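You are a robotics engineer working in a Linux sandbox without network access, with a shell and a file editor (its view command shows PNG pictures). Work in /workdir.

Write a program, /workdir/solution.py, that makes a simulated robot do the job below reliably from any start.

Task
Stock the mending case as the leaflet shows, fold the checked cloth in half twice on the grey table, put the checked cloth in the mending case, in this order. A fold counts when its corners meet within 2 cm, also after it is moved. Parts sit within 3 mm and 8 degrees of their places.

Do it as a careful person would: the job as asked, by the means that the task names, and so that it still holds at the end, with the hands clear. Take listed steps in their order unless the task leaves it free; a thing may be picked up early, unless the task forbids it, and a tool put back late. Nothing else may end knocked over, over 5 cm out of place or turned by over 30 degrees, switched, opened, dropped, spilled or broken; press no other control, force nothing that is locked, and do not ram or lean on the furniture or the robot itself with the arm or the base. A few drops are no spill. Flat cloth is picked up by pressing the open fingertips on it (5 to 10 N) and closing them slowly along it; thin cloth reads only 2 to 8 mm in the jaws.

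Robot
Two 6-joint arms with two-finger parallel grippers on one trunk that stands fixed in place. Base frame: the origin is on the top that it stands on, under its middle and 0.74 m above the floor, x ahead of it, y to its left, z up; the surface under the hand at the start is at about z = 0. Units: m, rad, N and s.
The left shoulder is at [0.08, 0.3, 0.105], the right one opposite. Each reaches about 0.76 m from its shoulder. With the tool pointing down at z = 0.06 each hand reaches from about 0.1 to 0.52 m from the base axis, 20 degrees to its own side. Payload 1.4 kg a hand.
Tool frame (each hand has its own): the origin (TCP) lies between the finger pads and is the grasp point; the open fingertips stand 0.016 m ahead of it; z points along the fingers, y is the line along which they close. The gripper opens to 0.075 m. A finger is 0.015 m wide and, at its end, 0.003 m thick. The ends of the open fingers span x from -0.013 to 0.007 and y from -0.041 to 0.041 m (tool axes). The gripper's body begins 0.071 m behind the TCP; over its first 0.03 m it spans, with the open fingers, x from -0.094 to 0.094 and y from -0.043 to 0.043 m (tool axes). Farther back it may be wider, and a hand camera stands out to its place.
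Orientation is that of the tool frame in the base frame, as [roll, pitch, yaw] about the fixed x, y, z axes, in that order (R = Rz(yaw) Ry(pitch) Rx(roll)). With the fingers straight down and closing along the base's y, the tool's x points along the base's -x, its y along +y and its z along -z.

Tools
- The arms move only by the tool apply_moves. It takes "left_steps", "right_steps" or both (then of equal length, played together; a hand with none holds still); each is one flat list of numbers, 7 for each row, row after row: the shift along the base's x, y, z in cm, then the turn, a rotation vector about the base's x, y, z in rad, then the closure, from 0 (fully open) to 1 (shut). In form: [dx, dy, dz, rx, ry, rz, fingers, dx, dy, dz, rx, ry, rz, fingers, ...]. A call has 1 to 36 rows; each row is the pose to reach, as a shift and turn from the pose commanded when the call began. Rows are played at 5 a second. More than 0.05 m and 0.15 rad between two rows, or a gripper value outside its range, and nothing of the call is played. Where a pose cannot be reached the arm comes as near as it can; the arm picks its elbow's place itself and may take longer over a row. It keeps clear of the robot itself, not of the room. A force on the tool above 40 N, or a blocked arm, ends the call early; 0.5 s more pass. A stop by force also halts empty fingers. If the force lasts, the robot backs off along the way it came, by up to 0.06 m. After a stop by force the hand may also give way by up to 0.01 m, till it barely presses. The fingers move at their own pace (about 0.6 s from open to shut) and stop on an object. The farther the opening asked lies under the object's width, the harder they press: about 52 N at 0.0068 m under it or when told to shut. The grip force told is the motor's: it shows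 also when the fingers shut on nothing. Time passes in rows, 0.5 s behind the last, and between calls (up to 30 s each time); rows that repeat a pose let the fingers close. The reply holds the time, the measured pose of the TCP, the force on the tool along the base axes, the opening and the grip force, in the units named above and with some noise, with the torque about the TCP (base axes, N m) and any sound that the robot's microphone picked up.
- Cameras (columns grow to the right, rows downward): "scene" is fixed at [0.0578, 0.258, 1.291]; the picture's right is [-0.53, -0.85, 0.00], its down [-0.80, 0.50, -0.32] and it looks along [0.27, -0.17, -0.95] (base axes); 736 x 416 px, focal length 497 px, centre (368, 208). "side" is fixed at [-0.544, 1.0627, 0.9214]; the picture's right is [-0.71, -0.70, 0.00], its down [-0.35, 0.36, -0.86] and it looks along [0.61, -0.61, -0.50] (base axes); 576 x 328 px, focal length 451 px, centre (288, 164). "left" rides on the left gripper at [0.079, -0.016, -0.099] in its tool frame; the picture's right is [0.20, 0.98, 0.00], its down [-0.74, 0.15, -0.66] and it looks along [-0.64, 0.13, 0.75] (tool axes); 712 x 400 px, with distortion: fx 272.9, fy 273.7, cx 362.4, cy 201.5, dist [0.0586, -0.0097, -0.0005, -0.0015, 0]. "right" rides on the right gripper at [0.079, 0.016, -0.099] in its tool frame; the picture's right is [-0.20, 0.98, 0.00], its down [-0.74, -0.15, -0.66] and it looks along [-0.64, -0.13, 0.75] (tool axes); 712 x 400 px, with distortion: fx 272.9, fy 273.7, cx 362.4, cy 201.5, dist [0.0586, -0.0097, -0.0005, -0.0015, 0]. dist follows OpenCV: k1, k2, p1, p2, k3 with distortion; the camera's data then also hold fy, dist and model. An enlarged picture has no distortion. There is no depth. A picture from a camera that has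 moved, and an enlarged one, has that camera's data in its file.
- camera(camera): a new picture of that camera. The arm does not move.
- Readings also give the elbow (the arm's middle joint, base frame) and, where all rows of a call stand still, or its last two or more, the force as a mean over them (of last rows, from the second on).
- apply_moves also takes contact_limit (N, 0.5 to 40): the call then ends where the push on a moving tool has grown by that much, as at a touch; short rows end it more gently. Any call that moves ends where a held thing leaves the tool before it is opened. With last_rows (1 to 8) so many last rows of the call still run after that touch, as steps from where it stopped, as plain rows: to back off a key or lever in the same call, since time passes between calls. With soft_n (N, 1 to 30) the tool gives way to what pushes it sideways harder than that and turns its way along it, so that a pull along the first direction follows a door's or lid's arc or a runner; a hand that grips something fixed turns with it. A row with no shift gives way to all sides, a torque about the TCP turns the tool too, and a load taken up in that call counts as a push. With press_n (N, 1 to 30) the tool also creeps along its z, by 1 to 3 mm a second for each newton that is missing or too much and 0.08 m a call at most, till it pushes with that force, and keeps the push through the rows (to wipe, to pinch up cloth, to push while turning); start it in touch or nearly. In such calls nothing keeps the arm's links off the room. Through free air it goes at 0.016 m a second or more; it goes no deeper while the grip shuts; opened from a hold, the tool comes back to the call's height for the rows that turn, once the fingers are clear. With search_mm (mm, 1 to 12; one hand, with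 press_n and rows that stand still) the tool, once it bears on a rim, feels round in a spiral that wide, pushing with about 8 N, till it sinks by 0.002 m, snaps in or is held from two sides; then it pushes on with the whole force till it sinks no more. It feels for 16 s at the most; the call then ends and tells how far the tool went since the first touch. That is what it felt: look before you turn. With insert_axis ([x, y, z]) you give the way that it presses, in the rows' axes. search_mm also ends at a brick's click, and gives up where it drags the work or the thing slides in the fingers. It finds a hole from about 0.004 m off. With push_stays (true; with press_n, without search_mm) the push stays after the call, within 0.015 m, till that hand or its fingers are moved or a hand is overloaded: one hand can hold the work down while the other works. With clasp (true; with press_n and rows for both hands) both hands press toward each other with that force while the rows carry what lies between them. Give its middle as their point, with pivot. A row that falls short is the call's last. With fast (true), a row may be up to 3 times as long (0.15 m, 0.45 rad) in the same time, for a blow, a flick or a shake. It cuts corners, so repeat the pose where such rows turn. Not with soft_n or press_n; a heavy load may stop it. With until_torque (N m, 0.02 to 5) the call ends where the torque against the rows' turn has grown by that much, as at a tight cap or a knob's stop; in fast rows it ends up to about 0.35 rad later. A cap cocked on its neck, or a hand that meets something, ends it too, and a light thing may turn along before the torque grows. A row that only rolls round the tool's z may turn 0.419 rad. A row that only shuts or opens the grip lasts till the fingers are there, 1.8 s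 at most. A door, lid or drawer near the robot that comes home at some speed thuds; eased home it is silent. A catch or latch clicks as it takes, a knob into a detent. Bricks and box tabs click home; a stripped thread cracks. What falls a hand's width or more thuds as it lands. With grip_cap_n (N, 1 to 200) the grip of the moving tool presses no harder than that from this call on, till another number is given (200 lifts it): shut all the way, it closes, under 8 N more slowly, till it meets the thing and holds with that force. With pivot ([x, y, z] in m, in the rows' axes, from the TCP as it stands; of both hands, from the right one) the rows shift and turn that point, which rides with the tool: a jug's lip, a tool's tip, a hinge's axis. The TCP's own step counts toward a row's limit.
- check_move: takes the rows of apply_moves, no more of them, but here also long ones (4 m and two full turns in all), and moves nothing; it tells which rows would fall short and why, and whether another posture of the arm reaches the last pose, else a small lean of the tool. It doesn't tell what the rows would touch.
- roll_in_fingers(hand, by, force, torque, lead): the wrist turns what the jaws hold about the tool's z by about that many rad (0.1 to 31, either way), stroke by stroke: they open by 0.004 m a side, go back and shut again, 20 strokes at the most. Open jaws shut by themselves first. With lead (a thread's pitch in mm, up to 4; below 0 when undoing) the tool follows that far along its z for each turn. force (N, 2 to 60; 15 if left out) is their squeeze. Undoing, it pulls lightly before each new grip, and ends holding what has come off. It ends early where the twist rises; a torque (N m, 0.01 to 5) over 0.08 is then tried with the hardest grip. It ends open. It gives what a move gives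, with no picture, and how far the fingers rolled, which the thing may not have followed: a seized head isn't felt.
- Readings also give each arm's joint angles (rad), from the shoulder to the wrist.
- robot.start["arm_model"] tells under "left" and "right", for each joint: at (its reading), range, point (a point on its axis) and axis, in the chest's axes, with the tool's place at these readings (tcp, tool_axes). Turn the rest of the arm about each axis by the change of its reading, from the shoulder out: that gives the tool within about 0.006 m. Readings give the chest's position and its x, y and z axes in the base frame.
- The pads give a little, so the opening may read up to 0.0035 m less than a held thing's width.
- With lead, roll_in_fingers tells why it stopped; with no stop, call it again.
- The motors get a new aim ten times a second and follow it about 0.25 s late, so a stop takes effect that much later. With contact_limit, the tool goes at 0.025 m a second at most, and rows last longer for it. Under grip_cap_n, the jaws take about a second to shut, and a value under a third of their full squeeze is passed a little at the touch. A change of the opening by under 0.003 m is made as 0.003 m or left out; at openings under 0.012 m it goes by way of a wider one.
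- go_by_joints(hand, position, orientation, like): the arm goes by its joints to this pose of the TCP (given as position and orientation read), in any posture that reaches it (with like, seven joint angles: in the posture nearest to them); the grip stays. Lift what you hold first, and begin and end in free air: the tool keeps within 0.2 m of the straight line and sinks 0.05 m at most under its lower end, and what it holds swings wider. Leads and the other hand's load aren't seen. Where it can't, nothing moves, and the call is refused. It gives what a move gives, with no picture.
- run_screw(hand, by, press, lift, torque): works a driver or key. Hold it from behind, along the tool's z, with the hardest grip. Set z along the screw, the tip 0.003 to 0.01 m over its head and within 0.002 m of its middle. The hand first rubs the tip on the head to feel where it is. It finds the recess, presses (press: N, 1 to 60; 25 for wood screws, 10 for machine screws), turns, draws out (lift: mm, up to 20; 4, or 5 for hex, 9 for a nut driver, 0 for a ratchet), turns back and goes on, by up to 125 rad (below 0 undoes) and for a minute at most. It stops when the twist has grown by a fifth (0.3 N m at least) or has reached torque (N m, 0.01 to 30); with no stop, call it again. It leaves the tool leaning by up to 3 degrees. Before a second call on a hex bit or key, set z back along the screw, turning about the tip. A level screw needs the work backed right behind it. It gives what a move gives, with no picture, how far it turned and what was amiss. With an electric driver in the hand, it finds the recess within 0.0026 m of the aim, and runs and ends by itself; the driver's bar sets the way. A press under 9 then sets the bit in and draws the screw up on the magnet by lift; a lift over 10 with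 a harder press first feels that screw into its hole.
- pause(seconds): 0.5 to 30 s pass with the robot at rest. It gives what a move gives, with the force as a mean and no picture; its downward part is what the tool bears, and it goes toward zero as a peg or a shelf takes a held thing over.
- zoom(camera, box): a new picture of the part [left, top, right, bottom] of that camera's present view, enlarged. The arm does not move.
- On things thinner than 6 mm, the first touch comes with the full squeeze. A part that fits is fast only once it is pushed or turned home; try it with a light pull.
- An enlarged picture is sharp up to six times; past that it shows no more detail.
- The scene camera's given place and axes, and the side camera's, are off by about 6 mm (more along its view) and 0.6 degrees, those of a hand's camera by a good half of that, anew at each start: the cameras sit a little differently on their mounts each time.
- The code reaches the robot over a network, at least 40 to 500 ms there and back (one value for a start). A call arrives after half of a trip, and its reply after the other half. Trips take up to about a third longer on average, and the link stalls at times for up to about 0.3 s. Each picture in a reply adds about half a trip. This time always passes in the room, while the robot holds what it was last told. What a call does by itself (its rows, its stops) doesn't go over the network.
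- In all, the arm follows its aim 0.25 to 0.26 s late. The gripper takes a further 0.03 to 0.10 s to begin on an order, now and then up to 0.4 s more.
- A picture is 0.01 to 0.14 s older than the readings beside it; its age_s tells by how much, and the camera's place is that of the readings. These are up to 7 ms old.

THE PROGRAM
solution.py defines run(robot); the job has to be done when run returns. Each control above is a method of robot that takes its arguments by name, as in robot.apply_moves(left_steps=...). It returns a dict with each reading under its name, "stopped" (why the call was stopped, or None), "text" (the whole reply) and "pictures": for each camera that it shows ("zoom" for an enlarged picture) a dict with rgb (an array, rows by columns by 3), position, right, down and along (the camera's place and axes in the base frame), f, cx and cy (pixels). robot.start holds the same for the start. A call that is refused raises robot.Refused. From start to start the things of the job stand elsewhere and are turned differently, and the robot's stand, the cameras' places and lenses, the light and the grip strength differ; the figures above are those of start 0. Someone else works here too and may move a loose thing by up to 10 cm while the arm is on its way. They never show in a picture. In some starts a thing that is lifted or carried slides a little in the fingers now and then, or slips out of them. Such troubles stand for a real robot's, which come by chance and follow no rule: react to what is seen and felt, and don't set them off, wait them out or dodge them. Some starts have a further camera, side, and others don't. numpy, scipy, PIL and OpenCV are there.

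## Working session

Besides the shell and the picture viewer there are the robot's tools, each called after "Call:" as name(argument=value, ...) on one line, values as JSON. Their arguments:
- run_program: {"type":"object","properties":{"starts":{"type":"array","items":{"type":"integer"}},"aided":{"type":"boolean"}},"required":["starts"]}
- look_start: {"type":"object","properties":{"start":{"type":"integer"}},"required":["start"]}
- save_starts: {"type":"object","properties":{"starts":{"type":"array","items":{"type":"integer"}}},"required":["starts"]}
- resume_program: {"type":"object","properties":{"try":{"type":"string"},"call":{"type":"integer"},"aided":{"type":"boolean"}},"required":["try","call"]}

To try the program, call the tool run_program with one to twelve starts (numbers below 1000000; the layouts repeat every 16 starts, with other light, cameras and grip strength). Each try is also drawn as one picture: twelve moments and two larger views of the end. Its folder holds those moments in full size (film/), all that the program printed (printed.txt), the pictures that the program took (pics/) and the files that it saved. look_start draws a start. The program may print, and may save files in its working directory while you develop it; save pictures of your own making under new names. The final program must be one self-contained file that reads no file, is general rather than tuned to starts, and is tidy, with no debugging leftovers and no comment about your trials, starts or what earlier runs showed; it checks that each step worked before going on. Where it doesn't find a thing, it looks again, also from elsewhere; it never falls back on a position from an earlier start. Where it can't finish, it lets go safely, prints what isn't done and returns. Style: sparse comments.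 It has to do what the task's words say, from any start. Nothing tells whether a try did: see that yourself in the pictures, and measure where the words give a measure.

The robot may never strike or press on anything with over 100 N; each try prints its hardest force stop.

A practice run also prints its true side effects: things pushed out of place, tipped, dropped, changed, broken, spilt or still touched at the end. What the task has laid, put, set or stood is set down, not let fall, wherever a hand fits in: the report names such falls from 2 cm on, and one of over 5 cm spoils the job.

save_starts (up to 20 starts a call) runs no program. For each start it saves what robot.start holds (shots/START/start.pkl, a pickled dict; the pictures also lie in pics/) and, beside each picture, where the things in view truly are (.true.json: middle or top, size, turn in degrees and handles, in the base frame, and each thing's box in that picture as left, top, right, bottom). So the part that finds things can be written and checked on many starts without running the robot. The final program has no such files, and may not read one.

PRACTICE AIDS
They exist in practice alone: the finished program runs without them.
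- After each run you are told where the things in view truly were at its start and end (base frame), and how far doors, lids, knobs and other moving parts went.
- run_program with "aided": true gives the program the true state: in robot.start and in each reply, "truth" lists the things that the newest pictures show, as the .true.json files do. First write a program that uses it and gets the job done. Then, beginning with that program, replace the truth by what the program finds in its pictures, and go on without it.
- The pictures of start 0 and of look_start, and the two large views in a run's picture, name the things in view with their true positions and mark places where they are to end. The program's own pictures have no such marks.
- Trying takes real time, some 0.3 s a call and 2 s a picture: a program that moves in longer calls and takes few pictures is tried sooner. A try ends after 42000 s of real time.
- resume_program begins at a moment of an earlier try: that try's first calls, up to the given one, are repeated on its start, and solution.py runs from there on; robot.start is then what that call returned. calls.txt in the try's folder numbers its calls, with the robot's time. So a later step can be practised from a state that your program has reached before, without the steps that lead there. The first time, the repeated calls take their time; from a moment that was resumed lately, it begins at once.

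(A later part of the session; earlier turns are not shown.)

View /workdir/v/a.png

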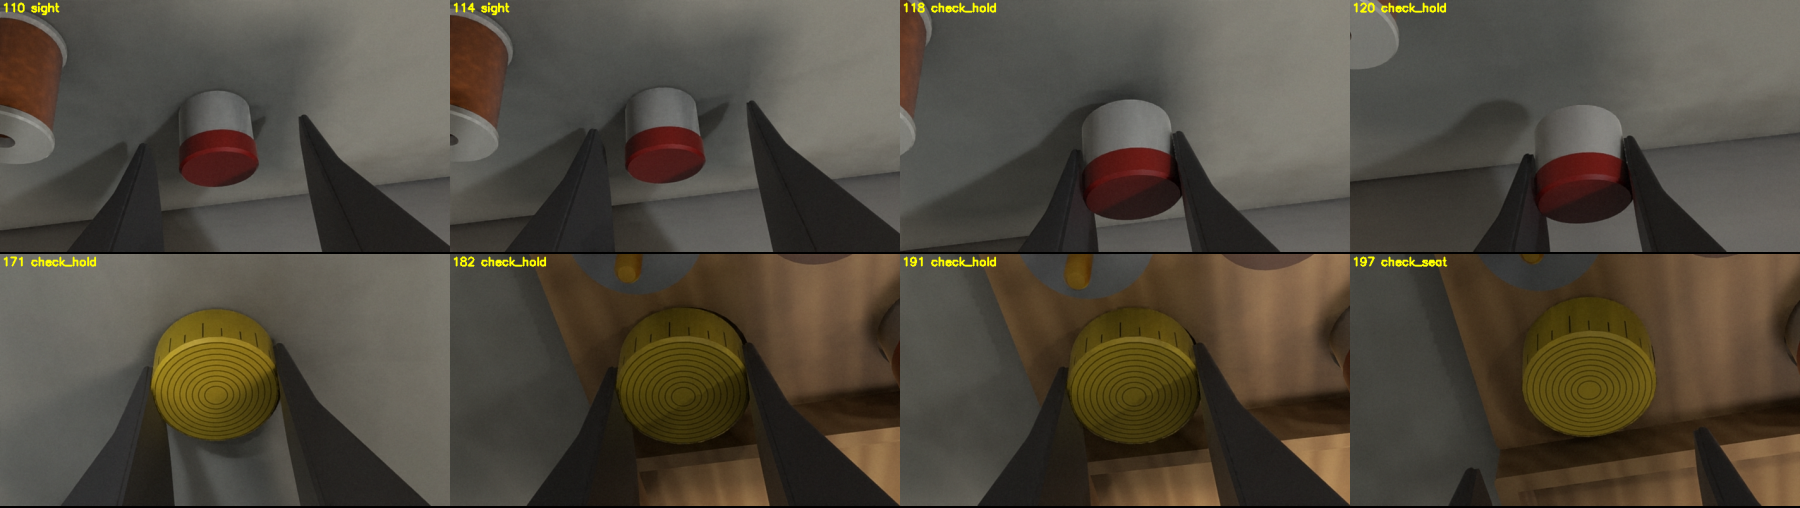

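```bash
cd /workdir && grep -E "^(10[0-9]|11[0-7]|23[0-9]|24[0-9]) " runs/014_start3/log.txt | grep -E "move|grasp [0-9]" | tr -s ' ' | cut -c1-190; grep -h " grasp [0-9]" runs/014_*/log.txt | tr -s ' ' | awk '$4>14' | cut -d' ' -f4- | head -40
```

```text
101 152s move r 8 [ 494.4 -380. 138.4] F [-2.9, 1.2, -0.7] gap 0.0151 0.0
102 152s grasp 8.7 [-0.2653 1.0002 -0.8009 -0.5645 -0.1105 -0.2946] lean 0.4 0.028
103 155s move r 4 [ 494.3 -380.8 137.5] F [-2.6, 0.4, -1.2] gap 0.0571 0.1
105 157s move r 8 [ 587.3 -437.5 77.2] F [-4.0, 1.1, -0.7] gap 0.0571 0.1
108 160s move r 2 [ 593.8 -441.7 73.7] F [-9.1, 3.0, -3.2] gap 0.0571 0.1
109 163s move r 15 [ 610.1 -439.4 31.8] F [-2.0, 0.6, 0.7] gap 0.0571 0.1
111 166s move r 11 [ 610.2 -440.6 22.5] F [0.9, -0.4, 1.0] gap 0.0571 0.5
113 170s move r 11 [ 612.4 -443.1 29.4] F [2.0, 0.8, 0.8] gap 0.0571 0.1
115 173s move r 11 [ 615.6 -446.3 35.4] F [-1.1, 0.5, -0.5] gap 0.0571 0.0
116 176s move r 7 {'grip_cap_n': 25} [ 615.4 -445.9 32.7] F [2.2, -0.9, 0.5] gap 0.0284 12.0
117 178s move r 3 [ 617. -447.1 40.1] F [-1.4, 1.5, -0.4] gap 0.0281 25.5
233 337s move r 14 [ 457.7 -510.7 138.4] F [0.3, 0.9, 0.2] gap 0.0267 0.0
234 337s grasp 6.1 [-0.4567 0.9692 -0.7897 -0.6651 0.0135 -0.0041] lean 0.5 0.028
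235 340s move r 4 [ 457.6 -510.7 138.3] F [-1.3, 1.7, -0.4] gap 0.0435 0.0
237 342s move r 8 [ 561.7 -543.2 91.9] F [-5.4, 2.1, -1.3] gap 0.0435 0.0
240 344s move r 2 [ 570.2 -544.4 86.2] F [-8.6, 3.9, -2.4] gap 0.0435 0.1
241 348s move r 15 [ 589.8 -552.9 43.1] F [-1.3, 0.0, -0.6] gap 0.0435 0.1
243 351s move r 11 [ 592.4 -557.9 43.2] F [7.3, -3.2, 1.2] gap 0.0435 0.1
245 355s move r 11 [ 595. -562. 52.] F [2.1, -1.5, 1.6] gap 0.0435 0.1
247 358s move r 11 [ 595.1 -566.5 53.9] F [-3.2, 1.7, -0.7] gap 0.0435 0.1
248 361s move r 7 {'grip_cap_n': 25} [ 592.7 -564.8 41.9] F [-2.5, 0.3, -0.8] gap 0.0151 13.1
249 362s move r 3 [ 594.1 -565.3 45.4] F [0.4, 0.2, 0.1] gap 0.0148 25.8
53.7 [-0.1637 0.8246 -0.4135 -0.9919 -0.0588 -0.0951] lean 0.6 0.028
16.1 [-0.0345 0.98 -0.7858 -0.3756 -0.0077 0.0001] lean 0.2 0.028
16.2 [-0.0359 0.9683 -0.7645 -0.3767 -0.0655 -0.2895] lean 0.2 0.028
54.4 [ 0.4991 -0.2741 0.9324 -0.4526 -0.0669 0.2526] lean 0.2 0.028
54.2 [ 0.4426 -0.2681 0.936 -0.4647 -0.0776 0.3114] lean 0.2 0.028
52.7 [-0.3824 0.0809 0.5568 -0.8031 0.0745 0.3815] lean 0.2 0.028
52.5 [-0.3517 0.1824 0.4409 -0.6967 -0.0372 -0.3651] lean 0.1 0.028
52.6 [-0.4099 0.186 0.4365 -0.6922 0.044 0.4568] lean 0.1 0.028
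52.6 [-0.3828 0.0955 0.546 -0.8205 -0.0201 -0.0953] lean 0.2 0.028
52.6 [-0.368 0.0992 0.5318 -0.8101 -0.0204 -0.0954] lean 0.2 0.028
```

```bash
cd /workdir && sed -n 108,113p runs/014_start3/calls.txt | cut -c1-150; cat > x/osc.py <<'E'
def run(robot):
    for i in range(14):
        r=robot.camera(camera='right'); dev(r.get('clock'),np.array(r['pictures']['right']['position'])*1000, np.array(r.get('right_joint angles',0)))
    robot.zoom(camera='scene',box=[400,20,640,160])
    try: robot.camera(camera='side')
    except Exception: pass
E
python3 build.py x/osc.py
```

```text
108 159.6 s apply_moves
109 163.3 s apply_moves
110 163.5 s zoom
111 166.5 s apply_moves
112 166.7 s zoom
113 169.8 s apply_moves
1591 lines
```

Call:
resume_program(try="014_start3", call=113, aided=true)

```text
start 3: the program ran to its end; ended at 174 s after 16 calls; force stops 0; side effects: none; picture: runs/015_start3/film.png
truly, at the start (base frame, m): cotton spool middle [0.429, -0.584, 0.017], turned 102.0 degrees; cotton spool middle [0.557, -0.492, 0.017], turned -61.0 degrees; cotton spool middle [0.473, -0.566, 0.017], turned -85.0 degrees; cotton spool middle [-0.007, -0.446, 0.017], turned 120.0 degrees; cotton spool middle [0.31, -0.71, 0.017], turned 102.0 degrees; pin pot middle [0.603, -0.441, 0.013], turned -161.0 degrees; thimble middle [0.214, -0.69, 0.011], turned 23.0 degrees; needle tube middle [0.584, -0.56, 0.031], turned -131.0 degrees; tape measure middle [0.243, -0.606, 0.008], turned 13.0 degrees; checked cloth middle [0.323, -0.017, 0.001], its own corners [[0.105, 0.092, 0.002], [0.213, -0.224, 0.001], [0.529, -0.122, 0.001], [0.421, 0.194, 0.001]], 100% lying open; grey table top [0.298, -0.17, 0.0], turned -90.0 degrees; mending case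 top [0.391, -0.392, 0.005], turned -90.0 degrees; mending kit leaflet middle [0.614, 0.011, 0.143], turned -91.0 degrees; mending case middle [0.348, -0.392, 0.017], turned -90.0 degrees
truly, at the end (base frame, m): cotton spool middle [0.429, -0.584, 0.017], turned 102.0 degrees; cotton spool middle [0.557, -0.492, 0.017], turned -61.0 degrees; cotton spool middle [0.473, -0.566, 0.017], turned -85.0 degrees; cotton spool middle [-0.007, -0.446, 0.017], turned 120.0 degrees; cotton spool middle [0.31, -0.71, 0.017], turned 102.0 degrees; pin pot middle [0.603, -0.441, 0.013], turned -161.0 degrees; thimble middle [0.214, -0.69, 0.011], turned 23.0 degrees; needle tube middle [0.584, -0.56, 0.031], turned -131.0 degrees; tape measure middle [0.243, -0.606, 0.008], turned 13.0 degrees; checked cloth middle [0.323, -0.017, 0.001], its own corners [[0.105, 0.092, 0.002], [0.213, -0.224, 0.001], [0.529, -0.122, 0.001], [0.421, 0.194, 0.001]], 100% lying open; grey table top [0.298, -0.17, 0.0], turned -90.0 degrees; mending case top [0.391, -0.392, 0.005], turned -90.0 degrees; mending case middle [0.348, -0.392, 0.017], turned -90.0 degrees
```

```bash
cd /workdir && tr -s ' ' < runs/015_start3/log.txt | cut -c5-; ls runs/015_start3/pics | tail -4; python3 mont.py v/a.png 2 700 $(ls runs/015_start3/pics/*.png | tail -3)
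```

```text
 None [ 491.9 -431.9 92.2] 0.0
 None [ 491.9 -431.9 92.2] 0.0
 None [ 491.9 -431.9 92.2] 0.0
 None [ 491.9 -431.9 92.2] 0.0
 None [ 491.9 -431.9 92.2] 0.0
 None [ 491.9 -431.9 92.2] 0.0
 None [ 491.9 -431.9 92.2] 0.0
 None [ 491.9 -431.9 92.2] 0.0
 None [ 491.9 -431.9 92.2] 0.0
 None [ 491.9 -431.9 92.2] 0.0
 None [ 491.9 -431.9 92.2] 0.0
 None [ 491.9 -431.9 92.2] 0.0
 None [ 491.9 -431.9 92.2] 0.0
 None [ 491.9 -431.9 92.2] 0.0
151_zoom.json
151_zoom.png
152_side.json
152_side.png
```

View /workdir/v/a.png

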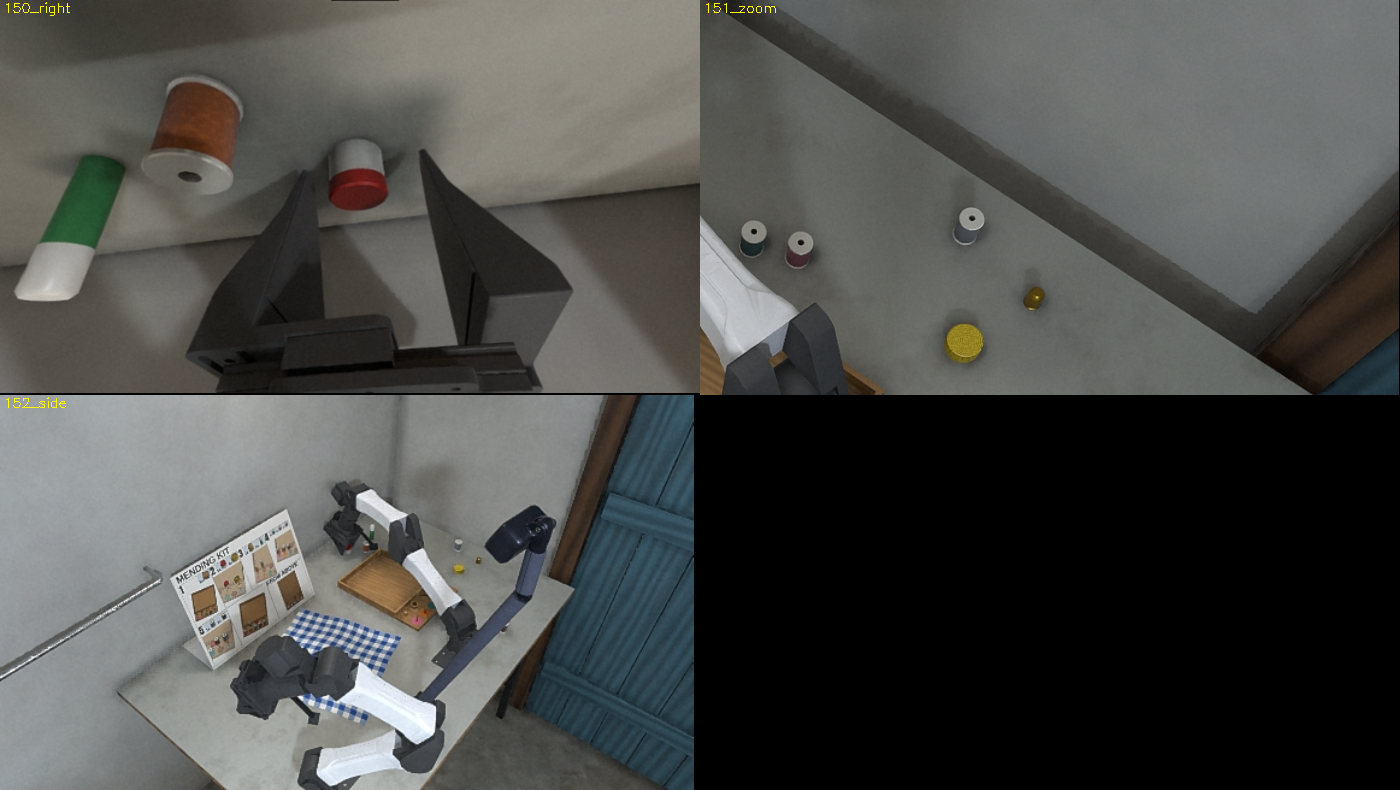

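```bash
cd /workdir && cat > t20.py <<'E'
from devlib import *
V=runviews('014_start3')
for m in V:
    if m['n'] in (106,107,110,112,114,118,120,238,239,242,244,246,250):
        p=json.load(open(m['file'][:-4]+'.json')); print(m['n'],np.array(p['position'])*1000,p.get('age_s'),m['read'],place(m['tool'])*1000)
p=json.load(open('runs/015_start3/pics/150_right.json')); m=[m for m in V if m['n']==114][0]; q=json.load(open(m['file'][:-4]+'.json'))
gm=inverse(forward(ROOTS['right'],m['read']))@picframe(q); print(backward(ROOTS['right'],picframe(p)@inverse(gm)))
E
python3 t20.py; sed -n 113,116p runs/015_start3/calls.txt
```

```text
106 [ 465.6 -425.3  137.5] 0.109 [-0.2773  0.8747 -0.8109 -0.5262 -0.0765 -0.2566] [ 587.4379 -437.5366   77.3881]
107 [ 465.6 -425.3  137.5] 0.102 [-0.2773  0.8747 -0.8109 -0.5262 -0.0765 -0.2566] [ 587.4379 -437.5366   77.3881]
110 [ 489.  -428.6   93. ] 0.079 [-0.2753  1.0294 -0.9187 -0.5627 -0.0881 -0.2437] [ 610.2747 -439.6431   31.6307]
112 [ 490.2 -429.9   85.6] 0.097 [-0.2774  1.0664 -0.9561 -0.5437 -0.0882 -0.2439] [ 610.4817 -440.7325   22.3324]
114 [ 492.  -431.7   92.3] 0.086 [-0.2799  1.0995 -1.0477 -0.4877 -0.0896 -0.2456] [ 612.6457 -442.6656   29.3044]
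118 [ 495.5 -435.9  101.2] 0.077 [-0.2865  1.1821 -1.2514 -0.3829 -0.095  -0.2488] [ 617.5274 -447.2106   39.9601]
120 [ 489.1 -430.4  105.2] 0.079 [-0.2766  0.8845 -0.7154 -0.7354 -0.0907 -0.2544] [ 615.8062 -442.1749   55.8262]
238 [ 456.7 -480.3  142.2] 0.092 [-0.4728  0.7972 -0.7052 -0.6785  0.0249  0.0398] [ 561.7385 -543.7205   92.1176]
239 [ 456.7 -480.3  142.1] 0.092 [-0.4728  0.7972 -0.7046 -0.679   0.0247  0.0397] [ 561.7532 -543.696    92.0149]
242 [ 485.9 -490.2   95.3] 0.102 [-0.465   0.9946 -0.8759 -0.6885  0.0333  0.0515] [ 589.874  -553.0902   43.1154]
244 [ 489.2 -494.2   95.7] 0.091 [-0.4684  1.0534 -0.9889 -0.6273  0.0345  0.048 ] [ 592.9897 -557.1745   42.7638]
246 [ 490.7 -498.9  103.4] 0.076 [-0.475   1.0884 -1.0894 -0.5749  0.033   0.0441] [ 595.0918 -562.5393   51.7923]
250 [ 489.8 -502.3   98. ] 0.104 [-0.4808  1.1075 -1.1039 -0.5701  0.03    0.0369] [ 594.0099 -565.4649   45.3519]
[-0.2802  1.0981 -1.0447 -0.4895 -0.0897 -0.2461]
113 169.8 s apply_moves
114 169.9 s camera
115 170.2 s camera
116 170.5 s camera
```

```bash
cd /workdir && cat > t21.py <<'E'
import glob,re,sys,numpy as np
np.set_printoptions(precision=2,suppress=True)
def vec(s): return np.array(s.split(),float)
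R=[]
for d in sorted(glob.glob(f'runs/{sys.argv[1]}_*')):
    for l in open(d+'/log.txt'):
        w=l.split()
        if len(w)>3 and w[2]=='grasp' and w[3]!='miss': R.append([d.split('start')[1],w[0],vec(re.findall(r'\[(.*?)\]',l)[0]),w[-2],[]])
        if len(w)>3 and w[2]=='sighted': R[-1][4].append(vec(re.findall(r'\[(.*?)\]',l)[4])); R[-1].append(w[3][:4])
for r in R:
    if len(r[4])>1 and (np.linalg.norm(r[4][-1]-r[4][0])>5 or r[2][2]<-.7): print(r[0],r[1],r[5],r[2][[0,2,4]],r[3],r[4][0].round(),*[(a-r[4][0]).round() for a in r[4][1:]])
print(np.bincount([len(r[4]) for r in R]))
E
python3 t21.py 014; for s in 0 1 2 3 5 6 9 12 13 14; do grep "calibrated right" runs/014_start$s/log.txt | tail -1 | sed 's/.*rms//' | tr -d '\n'; grep "calibrated left" runs/014_start$s/log.txt | tail -1 | sed 's/.*rms//'; done
```

```text
0 269 oran [-0.08 -0.78 -0.  ] 0.3 [ 574. -341.   -1.] [-0.  1.  0.]
0 363 grey [ 0.15 -0.75 -0.  ] 0.5 [ 620. -214.   -2.] [-0.  2.  0.]
1 163 thim [-0.26 -0.77  0.01] 0.3 [ 560. -428.   -0.] [ 0. -0. -0.]
2 94 pin [-0.76 -0.76  0.  ] 0.2 [ 414. -620.   -1.] [0. 0. 1.]
2 168 thim [-1.02  0.01  0.01] 0.1 [ 253. -599.   -7.] [10. -4.  4.]
2 185 thim [-1.   -0.31  0.04] 0.1 [ 287. -630.    2.] [ 1. -4. -3.] [ 0. -5. -4.]
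3 102 pin [-0.27 -0.8  -0.11] 0.4 [ 613. -439.    0.] [ 2. -3.  2.] [ 3. -4.  3.] [ 4. -7.  5.]
3 234 need [-0.46 -0.79  0.01] 0.5 [ 594. -554.   -2.] [ 2. -6.  3.] [  3. -10.   5.] [  3. -14.   6.]
3 334 oran [-0.36 -0.76  0.01] 0.3 [ 567. -492.    1.] [ 1. -1.  1.]
5 156 thim [-0.06 -0.77  0.  ] 0.3 [ 594. -329.   -1.] [ 8. -0. -6.] [ 4.  1. -2.] [ 4.  1. -3.]
6 172 tape [-0.03 -0.79 -0.01] 0.2 [ 542. -319.   -2.] [ 8. -4. -5.]
6 189 tape [-0.04 -0.76 -0.07] 0.2 [ 542. -319.   -1.] [ 1. -1.  1.] [ 1. -1.  1.] [ 1. -1.  1.]
6 323 thim [-0.41  0.44  0.04] 0.1 [ 315. -403.    2.] [ 3. -3. -4.] [ 2. -2. -4.]
9 118 pin [-0.22 -0.85  0.  ] 0.7 [ 656. -436.   -1.] [-0. -2. -0.] [ 0. -2.  0.] [ 0. -1.  0.]
9 311 need [-0.58 -0.72  0.  ] 0.2 [ 444. -556.   -2.] [1. 0. 0.] [ 1. -0.  1.] [1. 0. 0.]
9 400 oran [-0.69 -0.73  0.01] 0.2 [ 416. -602.    0.] [1. 0. 0.]
[ 0  4 57 14 16]
 [3.4 1.1 2.2 3.9 3.3 3.4] [5.1 4.  2.6 4.3 3.8 5.4]
 [2.9 1.3 2.1 2.6 3.9 2.5] [5.  2.5 2.4 5.  4.2 4.6]
 [3.1 2.3 2.4 4.6 3.8 1.7] [3.1 1.3 2.2 4.  3.6 3.9]
 [2.9 0.9 1.4 1.7 3.6 1.9] [3.5 2.  1.7 5.9 3.7 5.3]
 [2.7 2.4 2.7 3.6 2.7 3.2] [4.3 2.5 2.3 3.4 3.1 4.7]
 [2.7 2.2 2.  2.5 3.2 1.9] [4.3 2.4 2.4 4.5 3.8 5. ]
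 [4.5 2.8 2.  4.7 2.9 3.6] [2.8 3.  2.8 4.6 5.7 3.3]
 [3.3 0.9 1.7 3.3 2.6 2.3] [5.7 2.6 2.6 7.9 4.9 7.1]
 [2.7 2.4 1.4 2.  3.4 2.8] [5.2 3.8 2.4 5.6 3.9 6.8]
 [2.1 2.4 2.5 2.8 4.  2.3] [3.5 2.6 1.7 3.2 3.6 3.6]
```

```bash
cd /workdir && cat > x/osc.py <<'E'
def run(robot):
    def z(cam,p,h):
        c=robot.camera(camera=cam)['pictures'][cam]; l=apply(inverse(picture_frame(c)),p); u=np.array([c['cx'],c['cy']])+c['f']*l[:2]/l[2]
        robot.zoom(camera=cam,box=np.r_[u-[h*1.77,h],u+[h*1.77,h]].clip(0).astype(int).tolist())
    z('scene',[.63,-.44,.1],40); z('side',[.6,-.44,.11],36)
E
python3 build.py x/osc.py
```

```text
1590 lines
```

Call:
resume_program(try="014_start3", call=113, aided=true)

```text
start 3: the program ran to its end; ended at 171 s after 4 calls; force stops 0; side effects: none; picture: runs/016_start3/film.png
truly, at the start (base frame, m): cotton spool middle [0.429, -0.584, 0.017], turned 102.0 degrees; cotton spool middle [0.557, -0.492, 0.017], turned -61.0 degrees; cotton spool middle [0.473, -0.566, 0.017], turned -85.0 degrees; cotton spool middle [-0.007, -0.446, 0.017], turned 120.0 degrees; cotton spool middle [0.31, -0.71, 0.017], turned 102.0 degrees; pin pot middle [0.603, -0.441, 0.013], turned -161.0 degrees; thimble middle [0.214, -0.69, 0.011], turned 23.0 degrees; needle tube middle [0.584, -0.56, 0.031], turned -131.0 degrees; tape measure middle [0.243, -0.606, 0.008], turned 13.0 degrees; checked cloth middle [0.323, -0.017, 0.001], its own corners [[0.105, 0.092, 0.002], [0.213, -0.224, 0.001], [0.529, -0.122, 0.001], [0.421, 0.194, 0.001]], 100% lying open; grey table top [0.298, -0.17, 0.0], turned -90.0 degrees; mending case top [0.391, -0.392, 0.005], turned -90.0 degrees; mending kit leaflet middle [0.614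, 0.011, 0.143], turned -91.0 degrees; mending case middle [0.348, -0.392, 0.017], turned -90.0 degrees
truly, at the end (base frame, m): cotton spool middle [0.429, -0.584, 0.017], turned 102.0 degrees; cotton spool middle [0.557, -0.492, 0.017], turned -61.0 degrees; cotton spool middle [0.473, -0.566, 0.017], turned -85.0 degrees; cotton spool middle [-0.007, -0.446, 0.017], turned 120.0 degrees; cotton spool middle [0.31, -0.71, 0.017], turned 102.0 degrees; pin pot middle [0.603, -0.441, 0.013], turned -161.0 degrees; thimble middle [0.214, -0.69, 0.011], turned 23.0 degrees; needle tube middle [0.584, -0.56, 0.031], turned -131.0 degrees; tape measure middle [0.243, -0.606, 0.008], turned 13.0 degrees; checked cloth middle [0.323, -0.017, 0.001], its own corners [[0.105, 0.092, 0.002], [0.213, -0.224, 0.001], [0.529, -0.122, 0.001], [0.421, 0.194, 0.001]], 100% lying open; grey table top [0.298, -0.17, 0.0], turned -90.0 degrees; mending case top [0.391, -0.392, 0.005], turned -90.0 degrees; mending case middle [0.348, -0.392, 0.017], turned -90.0 degrees
```

```bash
cd /workdir && python3 mont.py v/a.png 2 800 $(ls runs/016_start3/pics/*zoom.png | tail -2)
```

```text
(no output)
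```

View /workdir/v/a.png

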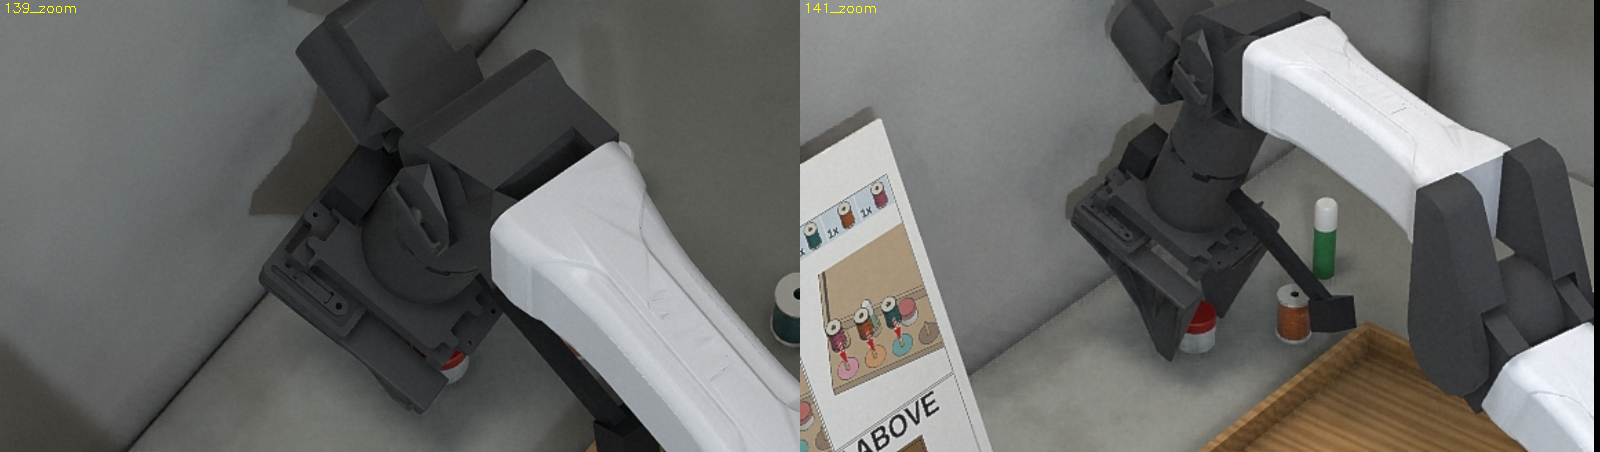

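```bash
cd /workdir && cat >> src/dev_hooks.py <<'E'
def resume(robot):
    st = load_state(STATE); rig = getattr(st, 'rig', st); rig.robot = robot; rig.call('pause', seconds=.5)
    for a in rig.arms:
        a.opening = a.gap if a.read('finger_force') < 3 else 0
        if norm(place(a.aim) - place(a.read_pose)) > .012: a.retake_aim()
    return st, rig
E
cat > x/osc.py <<'E'
def run(robot):
    st,rig=resume(robot); arm=rig.right; p=Part('pin pot',np.array([.616,-.443,.003]))
    def see(tag):
        v=arm.look(around(p,.02)); g=best_guess(v.reduced(2500/v.scale(p.middle)),p.name,p.foot+grid(span(.016,.002),span(.016,.002),span(.006,.003)),Z); f=fit_part(v,g,.005,.002)
        dev('SEE',tag,place(arm.tool)*1000,f.foot*1000,f.merit,arm.read('contact_force'))
    see('here'); g=arm.goal
    for d in ([-.01,0,0],[-.02,0,0],[-.035,0,0],[-.035,-.008,0],[-.035,.008,0],[-.025,0,0],[-.02,0,0],[-.015,0,0],[-.01,0,0],[-.005,0,0],[0,0,0]):
        arm.settle(shifted(g,np.array(d))); see(d)
    dev(place(rig.room.table))
E
python3 build.py x/osc.py runs/014_start3/state_pin.pkl
```

```text
1603 lines
```

Call:
resume_program(try="014_start3", call=113, aided=true)

```text
start 3: the program ran to its end; ended at 208 s after 25 calls; force stops 0; side effects: none; picture: runs/017_start3/film.png
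truly, at the start (base frame, m): cotton spool middle [0.429, -0.584, 0.017], turned 102.0 degrees; cotton spool middle [0.557, -0.492, 0.017], turned -61.0 degrees; cotton spool middle [0.473, -0.566, 0.017], turned -85.0 degrees; cotton spool middle [-0.007, -0.446, 0.017], turned 120.0 degrees; cotton spool middle [0.31, -0.71, 0.017], turned 102.0 degrees; pin pot middle [0.603, -0.441, 0.013], turned -161.0 degrees; thimble middle [0.214, -0.69, 0.011], turned 23.0 degrees; needle tube middle [0.584, -0.56, 0.031], turned -131.0 degrees; tape measure middle [0.243, -0.606, 0.008], turned 13.0 degrees; checked cloth middle [0.323, -0.017, 0.001], its own corners [[0.105, 0.092, 0.002], [0.213, -0.224, 0.001], [0.529, -0.122, 0.001], [0.421, 0.194, 0.001]], 100% lying open; grey table top [0.298, -0.17, 0.0], turned -90.0 degrees; mending case top [0.391, -0.392, 0.005], turned -90.0 degrees; mending kit leaflet middle [0.614, 0.011, 0.143], turned -91.0 degrees; mending case middle [0.348, -0.392, 0.017], turned -90.0 degrees
truly, at the end (base frame, m): cotton spool middle [0.429, -0.584, 0.017], turned 102.0 degrees; cotton spool middle [0.553, -0.494, 0.017], turned -60.0 degrees; cotton spool middle [0.473, -0.566, 0.017], turned -85.0 degrees; cotton spool middle [-0.007, -0.446, 0.017], turned 120.0 degrees; cotton spool middle [0.31, -0.71, 0.017], turned 102.0 degrees; pin pot middle [0.603, -0.441, 0.013], turned -161.0 degrees; thimble middle [0.214, -0.69, 0.011], turned 23.0 degrees; needle tube middle [0.584, -0.56, 0.031], turned -131.0 degrees; tape measure middle [0.243, -0.606, 0.008], turned 13.0 degrees; checked cloth middle [0.323, -0.017, 0.001], its own corners [[0.105, 0.092, 0.002], [0.213, -0.224, 0.001], [0.529, -0.122, 0.001], [0.421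, 0.194, 0.001]], 100% lying open; grey table top [0.298, -0.17, 0.0], turned -90.0 degrees; mending case top [0.391, -0.392, 0.005], turned -90.0 degrees; mending case middle [0.348, -0.392, 0.017], turned -90.0 degrees
```

```bash
cd /workdir && ./lg 017_start3
```

```text
3 172s SEE here [611.8 -442.8 29.4] [617.5 -446.2 4.6] 0.7111 [2.4 -0.3 0.5]
5 175s SEE [-0.01, 0, 0] [602.9 -442.2 25. ] [614.7 -440.7 2.3] 0.6667 [-1.3 -0.1 -0.8]
7 178s SEE [-0.02, 0, 0] [593.1 -442.3 26.7] [611.7 -436.6 0.7] 0.7 [-2.4 1. -1. ]
9 182s SEE [-0.035, 0, 0] [577.9 -442.5 28. ] [610.6 -435.1 -0.3] 0.7 [-0.7 0.3 -0.6]
11 185s SEE [-0.035, -0.008, 0] [579.2 -450.1 30.4] [610.5 -435.1 -0.6] 0.8 [-3.6 0.6 -0.8]
13 188s SEE [-0.035, 0.008, 0] [576.1 -434.2 24.1] [611.3 -432.7 0.1] 0.6889 [1.6 -0.5 -0.3]
15 192s SEE [-0.025, 0, 0] [587.4 -442. 28.2] [610.7 -434.8 -0.3] 0.7 [-1.6 1.4 0.2]
17 195s SEE [-0.02, 0, 0] [592.9 -443.2 30.7] [612.1 -435.5 0.5] 0.7111 [5.3 -1.8 0.9]
19 198s SEE [-0.015, 0, 0] [597.6 -443.4 28.2] [613.3 -437.6 1.3] 0.6889 [2.7 -0.8 0.4]
21 201s SEE [-0.01, 0, 0] [602.3 -443.6 31.2] [615. -439.2 2.3] 0.6778 [-1.1 0. -0.8]
23 205s SEE [-0.005, 0, 0] [606.5 -443.1 26.1] [615.9 -441.3 3. ] 0.6778 [3.3 -1.1 1.1]
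25 208s SEE [0, 0, 0] [609.8 -443. 23. ] [616.7 -445. 4.3] 0.7444 [3.5 -1.3 1.9]
25 208s [0.295 -0.179 0. ]
```

```bash
cd /workdir && cat > t22.py <<'E'
from devlib import *
import os
for run in sys.argv[1:]:
    f=f'v/{run}.pkl'
    if not os.path.exists(f):
        S=[]
        for m in runviews(run):
            if m['camera']!='right' or m['who'][-1] not in('calibrate_on_case','see_case','pick','search'): continue
            v=load(m); parts=[Part(*q[:3]) for q in m['parts']]+([Part(*m['held']).moved(m['tool'])] if m['held'] else [])
            c=fit_case(v,spot_case(v,m['case']),.008) if m['who'][-1].startswith('cal') and len(S)<4 else fit_case(v,m['case'],.006,parts)
            if c is not None: S.append((m['read'],m['case']@c,picframe(json.load(open(m['file'][:-4]+'.json'))),m['who'][-1]))
        pickle.dump(S,open(f,'wb'))
    S=pickle.load(open(f,'rb')); S=[s for i,s in enumerate(S) if s[3]!='see_case' or i%4==0]
    Q,C,G=[np.array([s[i] for s in S]) for i in range(3)]; R0=ROOTS['right']; T=forward(R0,Q); gm=inverse(T[0])@G[0]
    def A(u): q=Q+u[:6]; return forward(nudged(R0,u[12:18]),q+sag(q))
    def B(u):
        t=A(u); t[:,:3,3]=place(T)+u[12:15]+(place(T)-place(T).mean(0))@u[18:27].reshape(3,3); return t
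    def Cc(u):
        t=A(u); t[:,:3,3]+=(place(T)-place(T).mean(0))@u[18:27].reshape(3,3); return t
    for name,M in (('joint',A),('tcp',B),('both',Cc)):
        def res(u):
            t=C@inverse(nudged(gm,u[6:12])); p=M(u); return np.c_[(place(t)-place(p))*1000,rotvec(t@inverse(p))*300]
        r=least_squares(lambda u:np.r_[res(u).ravel(),u/.04],np.zeros(27),loss='soft_l1'); e=res(r.x)
        print(run,len(S),name,np.sqrt((e**2).mean(0)).round(2),(r.x[:18]*1000).round())
E
python3 t22.py 014_start3 014_start9 014_start0
```

```text
014_start3 26 joint [0.63 0.48 0.43 0.8  0.61 0.9 ] [  5.   7.   6.  47. -23. -27.   2.  -7.  -0.   3.   1. -26.  19.  -1.  -3.   6. -19.   5.]
014_start3 26 tcp [2.05 2.31 1.17 0.79 0.62 0.9 ] [  5.  21.  21.  20. -23. -26.   5.  -9.   6.   3.   1. -25.  12.   9.   1.   6. -18.   5.]
014_start3 26 both [0.56 0.49 0.38 0.8  0.62 0.89] [  5.   4.  17.  39. -23. -26.   2.  -7.  -1.   3.   1. -26.  20.  -2.  -1.   6. -19.   5.]
014_start9 29 joint [0.7  0.55 0.6  1.04 0.99 0.73] [  3.   4.   2. -49.  18.  11.  -4.  -2.   5.   1.  -3.  11. -18.   6.   1.   2. -15.   3.]
014_start9 29 tcp [1.35 1.99 2.15 1.06 0.96 0.72] [  3. -11. -17. -14.  18.  10.  -7.  -2.   3.   1.  -1.  10. -10.   5.   0.   2. -19.   3.]
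014_start9 29 both [0.63 0.42 0.46 1.05 0.97 0.71] [  3.   5.   6. -54.  18.  10.  -4.  -2.   5.   1.  -1.  10. -17.   7.   2.   2. -18.   3.]
014_start0 25 joint [0.7  1.18 0.46 1.63 0.58 1.03] [ -2. -11.   5. -43. -12.  -8.  -2.  -4.   0.   6.   5.  -7.  -5.   1.   1.  -5.   2.  -2.]
014_start0 25 tcp [0.8  1.91 1.18 1.66 0.61 1.01] [ -1. -16. -16. -17. -13.  -6.  -4.  -4.  -4.   6.   6.  -6.   0.   5.  -3.  -7.   1.  -1.]
014_start0 25 both [0.6  1.07 0.49 1.65 0.6  1.01] [ -2.  -7.  13. -55. -13.  -7.  -1.  -4.   0.   6.   6.  -6.  -5.   0.   5.  -6.   1.  -2.]
```

```bash
cd /workdir && cat > x/osc.py <<'E'
def run(robot):
    st,rig=resume(robot); arm=rig.right
    def see(tag):
        dev('SEE',tag,arm.read('joint angles'),arm.read_joints(),rig.reading['chest position'],np.array(rig.reading['chest axes'])[0],arm.read('elbow'))
    see('here'); g=arm.goal
    for d in ([-.01,0,0],[-.02,0,0],[-.03,0,.03],[-.06,0,.07],[-.15,0,.09]):
        arm.glide(shifted(g,np.array(d))); see(d)
    for j in ([0,.2,.3,-.9,0,0],[0,.5,-.6,-.6,0,0],[0,.5,-.8,-.4,0,0],[0,.5,-1,-.2,0,0],[0,.5,-1.1,-.1,0,0]):
        arm.follow(paced(arm.sweep(np.array([arm.tool,forward(arm.root,np.array(j))])))); see(j)
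        v=arm.look(); c=fit_case(v,spot_case(v,rig.room.case),.008)
        if c is not None: dev('ERR',(place(rig.room.case@c)-v.eye)*1000,rotvec(rig.room.case@c@inverse(v.frame))*1000)
E
python3 build.py x/osc.py runs/014_start3/state_pin.pkl
```

```text
1605 lines
```

Call:
resume_program(try="014_start3", call=113, aided=true)

```text
start 3: the program ran to its end; ended at 192 s after 17 calls; force stops 0; side effects: none; picture: runs/018_start3/film.png
truly, at the start (base frame, m): cotton spool middle [0.429, -0.584, 0.017], turned 102.0 degrees; cotton spool middle [0.557, -0.492, 0.017], turned -61.0 degrees; cotton spool middle [0.473, -0.566, 0.017], turned -85.0 degrees; cotton spool middle [-0.007, -0.446, 0.017], turned 120.0 degrees; cotton spool middle [0.31, -0.71, 0.017], turned 102.0 degrees; pin pot middle [0.603, -0.441, 0.013], turned -161.0 degrees; thimble middle [0.214, -0.69, 0.011], turned 23.0 degrees; needle tube middle [0.584, -0.56, 0.031], turned -131.0 degrees; tape measure middle [0.243, -0.606, 0.008], turned 13.0 degrees; checked cloth middle [0.323, -0.017, 0.001], its own corners [[0.105, 0.092, 0.002], [0.213, -0.224, 0.001], [0.529, -0.122, 0.001], [0.421, 0.194, 0.001]], 100% lying open; grey table top [0.298, -0.17, 0.0], turned -90.0 degrees; mending case top [0.391, -0.392, 0.005], turned -90.0 degrees; mending kit leaflet middle [0.614, 0.011, 0.143], turned -91.0 degrees; mending case middle [0.348, -0.392, 0.017], turned -90.0 degrees
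truly, at the end (base frame, m): cotton spool middle [0.429, -0.584, 0.017], turned 102.0 degrees; cotton spool middle [0.557, -0.492, 0.017], turned -61.0 degrees; cotton spool middle [-0.007, -0.446, 0.017], turned 120.0 degrees; cotton spool middle [0.31, -0.71, 0.017], turned 102.0 degrees; thimble middle [0.214, -0.69, 0.011], turned 23.0 degrees; needle tube middle [0.584, -0.56, 0.031], turned -131.0 degrees; tape measure middle [0.243, -0.606, 0.008], turned 13.0 degrees; checked cloth middle [0.323, -0.017, 0.001], its own corners [[0.105, 0.092, 0.002], [0.213, -0.224, 0.001], [0.529, -0.122, 0.001], [0.421, 0.194, 0.001]], 100% lying open; grey table top [0.298, -0.17, 0.0], turned -90.0 degrees; mending case top [0.391, -0.392, 0.005], turned -90.0 degrees; mending case middle [0.348, -0.392, 0.017], turned -90.0 degrees; mending kit leaflet middle [0.614, 0.011, 0.143], turned -91.0 degrees
```

```bash
cd /workdir && W=230 ./lg 018_start3
```

```text
2 172s SEE here [-0.281 1.101 0. 0.517 1.091 1.48 -0.246] [-0.2805 1.101 -1.0528 -0.4805 -0.0888 -0.2464] [-0.0, -0.0, 0.1051] [1. 0. 0.] [0.305 -0.3711 0.2239]
3 173s SEE [-0.01, 0, 0] [-0.278 1.025 0. 0.696 1.009 1.482 -0.25 ] [-0.2774 1.0253 -0.878 -0.561 -0.0887 -0.2494] [-0.0, -0.0, 0.1051] [1. 0. 0.] [0.296 -0.3671 0.2418]
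4 174s SEE [-0.02, 0, 0] [-0.286 0.958 0. 0.82 0.956 1.484 -0.251] [-0.2861 0.9601 -0.7566 -0.6103 -0.0873 -0.2508] [-0.0, -0.0, 0.1051] [1. 0. 0.] [0.2861 -0.3669 0.2569]
5 176s SEE [-0.03, 0, 0.03] [-0.293 0.902 0. 0.819 1.007 1.484 -0.255] [-0.2927 0.9045 -0.7555 -0.5613 -0.0869 -0.2553] [-0.0, -0.0, 0.1051] [1. 0. 0.] [0.2778 -0.3661 0.269 ]
6 177s SEE [-0.06, 0, 0.07] [-0.307 0.757 0. 0.901 1.054 1.48 -0.269] [-0.3079 0.7565 -0.669 -0.5173 -0.0931 -0.2697] [-0.0, -0.0, 0.1051] [1. 0. 0.] [0.252 -0.3611 0.2969]
7 180s SEE [-0.15, 0, 0.09] [-0.375 0.363 0. 1.421 0.96 1.459 -0.335] [-0.3754 0.362 -0.1493 -0.6117 -0.1108 -0.3333] [-0.0, -0.0, 0.1051] [1. 0. 0.] [0.1659 -0.3419 0.3521]
8 182s SEE [0, 0.2, 0.3, -0.9, 0, 0] [-0.007 0.199 0. 1.854 0.634 1.587 0.051] [-0.0079 0.1995 0.2824 -0.9367 0.0163 0.0509] [-0.0, -0.0, 0.1051] [1. 0. 0.] [0.1321 -0.3009 0.3639]
10 185s SEE [0, 0.5, -0.6, -0.6, 0, 0] [-0.01 0.478 0. 0.958 0.911 1.587 0.049] [-0.0117 0.4782 -0.6124 -0.6583 0.0152 0.0491] [-0.0, -0.0, 0.1051] [1. 0. 0.] [0.2009 -0.302 0.3391]
12 187s SEE [0, 0.5, -0.8, -0.4, 0, 0] [-0.01 0.475 0. 0.785 1.089 1.588 0.051] [-0.0096 0.4733 -0.7846 -0.4831 0.0185 0.0511] [-0.0, -0.0, 0.1051] [1. 0. 0.] [0.2001 -0.3011 0.34 ]
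14 190s SEE [0, 0.5, -1, -0.2, 0, 0] [-0.009 0.464 0. 0.599 1.286 1.59 0.052] [-0.009 0.4635 -0.9694 -0.2855 0.0199 0.0539] [-0.0, -0.0, 0.1051] [1. 0. 0.] [0.1979 -0.3009 0.341 ]
16 192s SEE [0, 0.5, -1.1, -0.1, 0, 0] [-0.017 0.483 0. 0.469 1.403 1.588 0.052] [-0.0177 0.4811 -1.098 -0.1706 0.0161 0.0515] [-0.0, -0.0, 0.1051] [1. 0. 0.] [0.203 -0.302 0.3392]
```

```bash
cd /workdir && cat > t23.py <<'E'
from devlib import *
ims=[]
for m in runviews('018_start3'):
    v=load(m); P=grid(np.arange(.62,.42,-.0005),np.arange(-.2,-.4,-.0005),[.026]); im=lookup(v.rgb,v.project(P)).reshape(len(np.arange(.62,.42,-.0005)),-1,3)[...,::-1].astype(np.uint8).copy()
    c=apply(m['case'],[CASE_BACK,CASE_SIDE,0]); cv2.circle(im,(int((-.2-c[1])*2000),int((.62-c[0])*2000)),3,(0,255,0),1); ims.append(im)
cv2.imwrite('v/a.png',np.hstack(ims))
E
python3 t23.py
```

```text
(no output)
```

View /workdir/v/a.png

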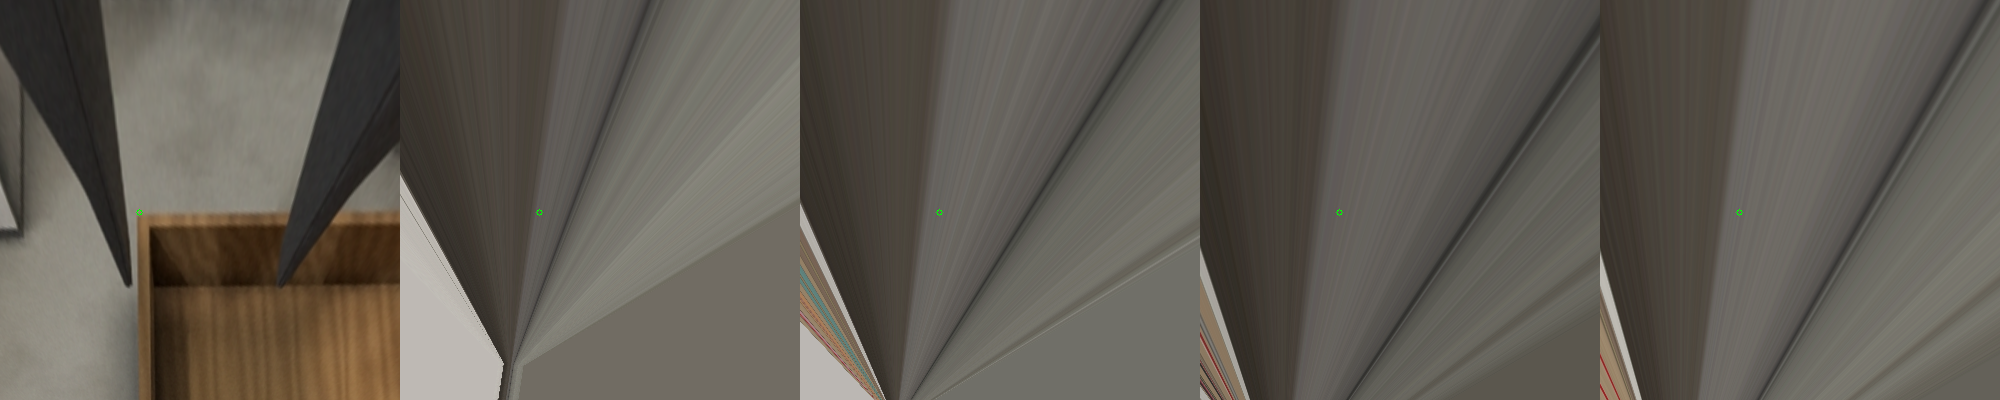

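```bash
cd /workdir && cat >> devlib.py <<'E'
def state(f):
    import io
    class U(pickle.Unpickler):
        def persistent_load(self, name): return globals()[name]
    return U(open('/workdir/runs/'+f,'rb')).load()
E
cat > t24.py <<'E'
from devlib import *
st=state('014_start3/state_pin.pkl'); arm=st.arm; q=np.array([-0.2805,1.101,-1.0528,-0.4805,-0.0888,-0.2464])+arm.offsets; q+=sag(q); F=[shifted(f,[-.013,.005,-.0045]) for f in links(arm.root,q)]
ims=[]
for f in sorted(glob.glob('runs/016_start3/pics/*zoom.png'))[-2:]:
    v=picview(f,gap=None); im=np.clip(bgr(v)*1.6,0,255).astype(np.uint8)
    for fr,B in zip(F,(*LINK_BALLS,np.vstack([HAND_BALLS,finger_balls(.057)]))):
        for p,r in zip(apply(fr,B[:,:3]),B[:,3]): cv2.circle(im,tuple(v.project(p).astype(int).tolist()),int(r*v.scale(p)),(0,255,0),1)
    ims.append(im)
mont(ims,'v/a.png',2,800)
E
python3 t24.py
```

```text
(no output)
```

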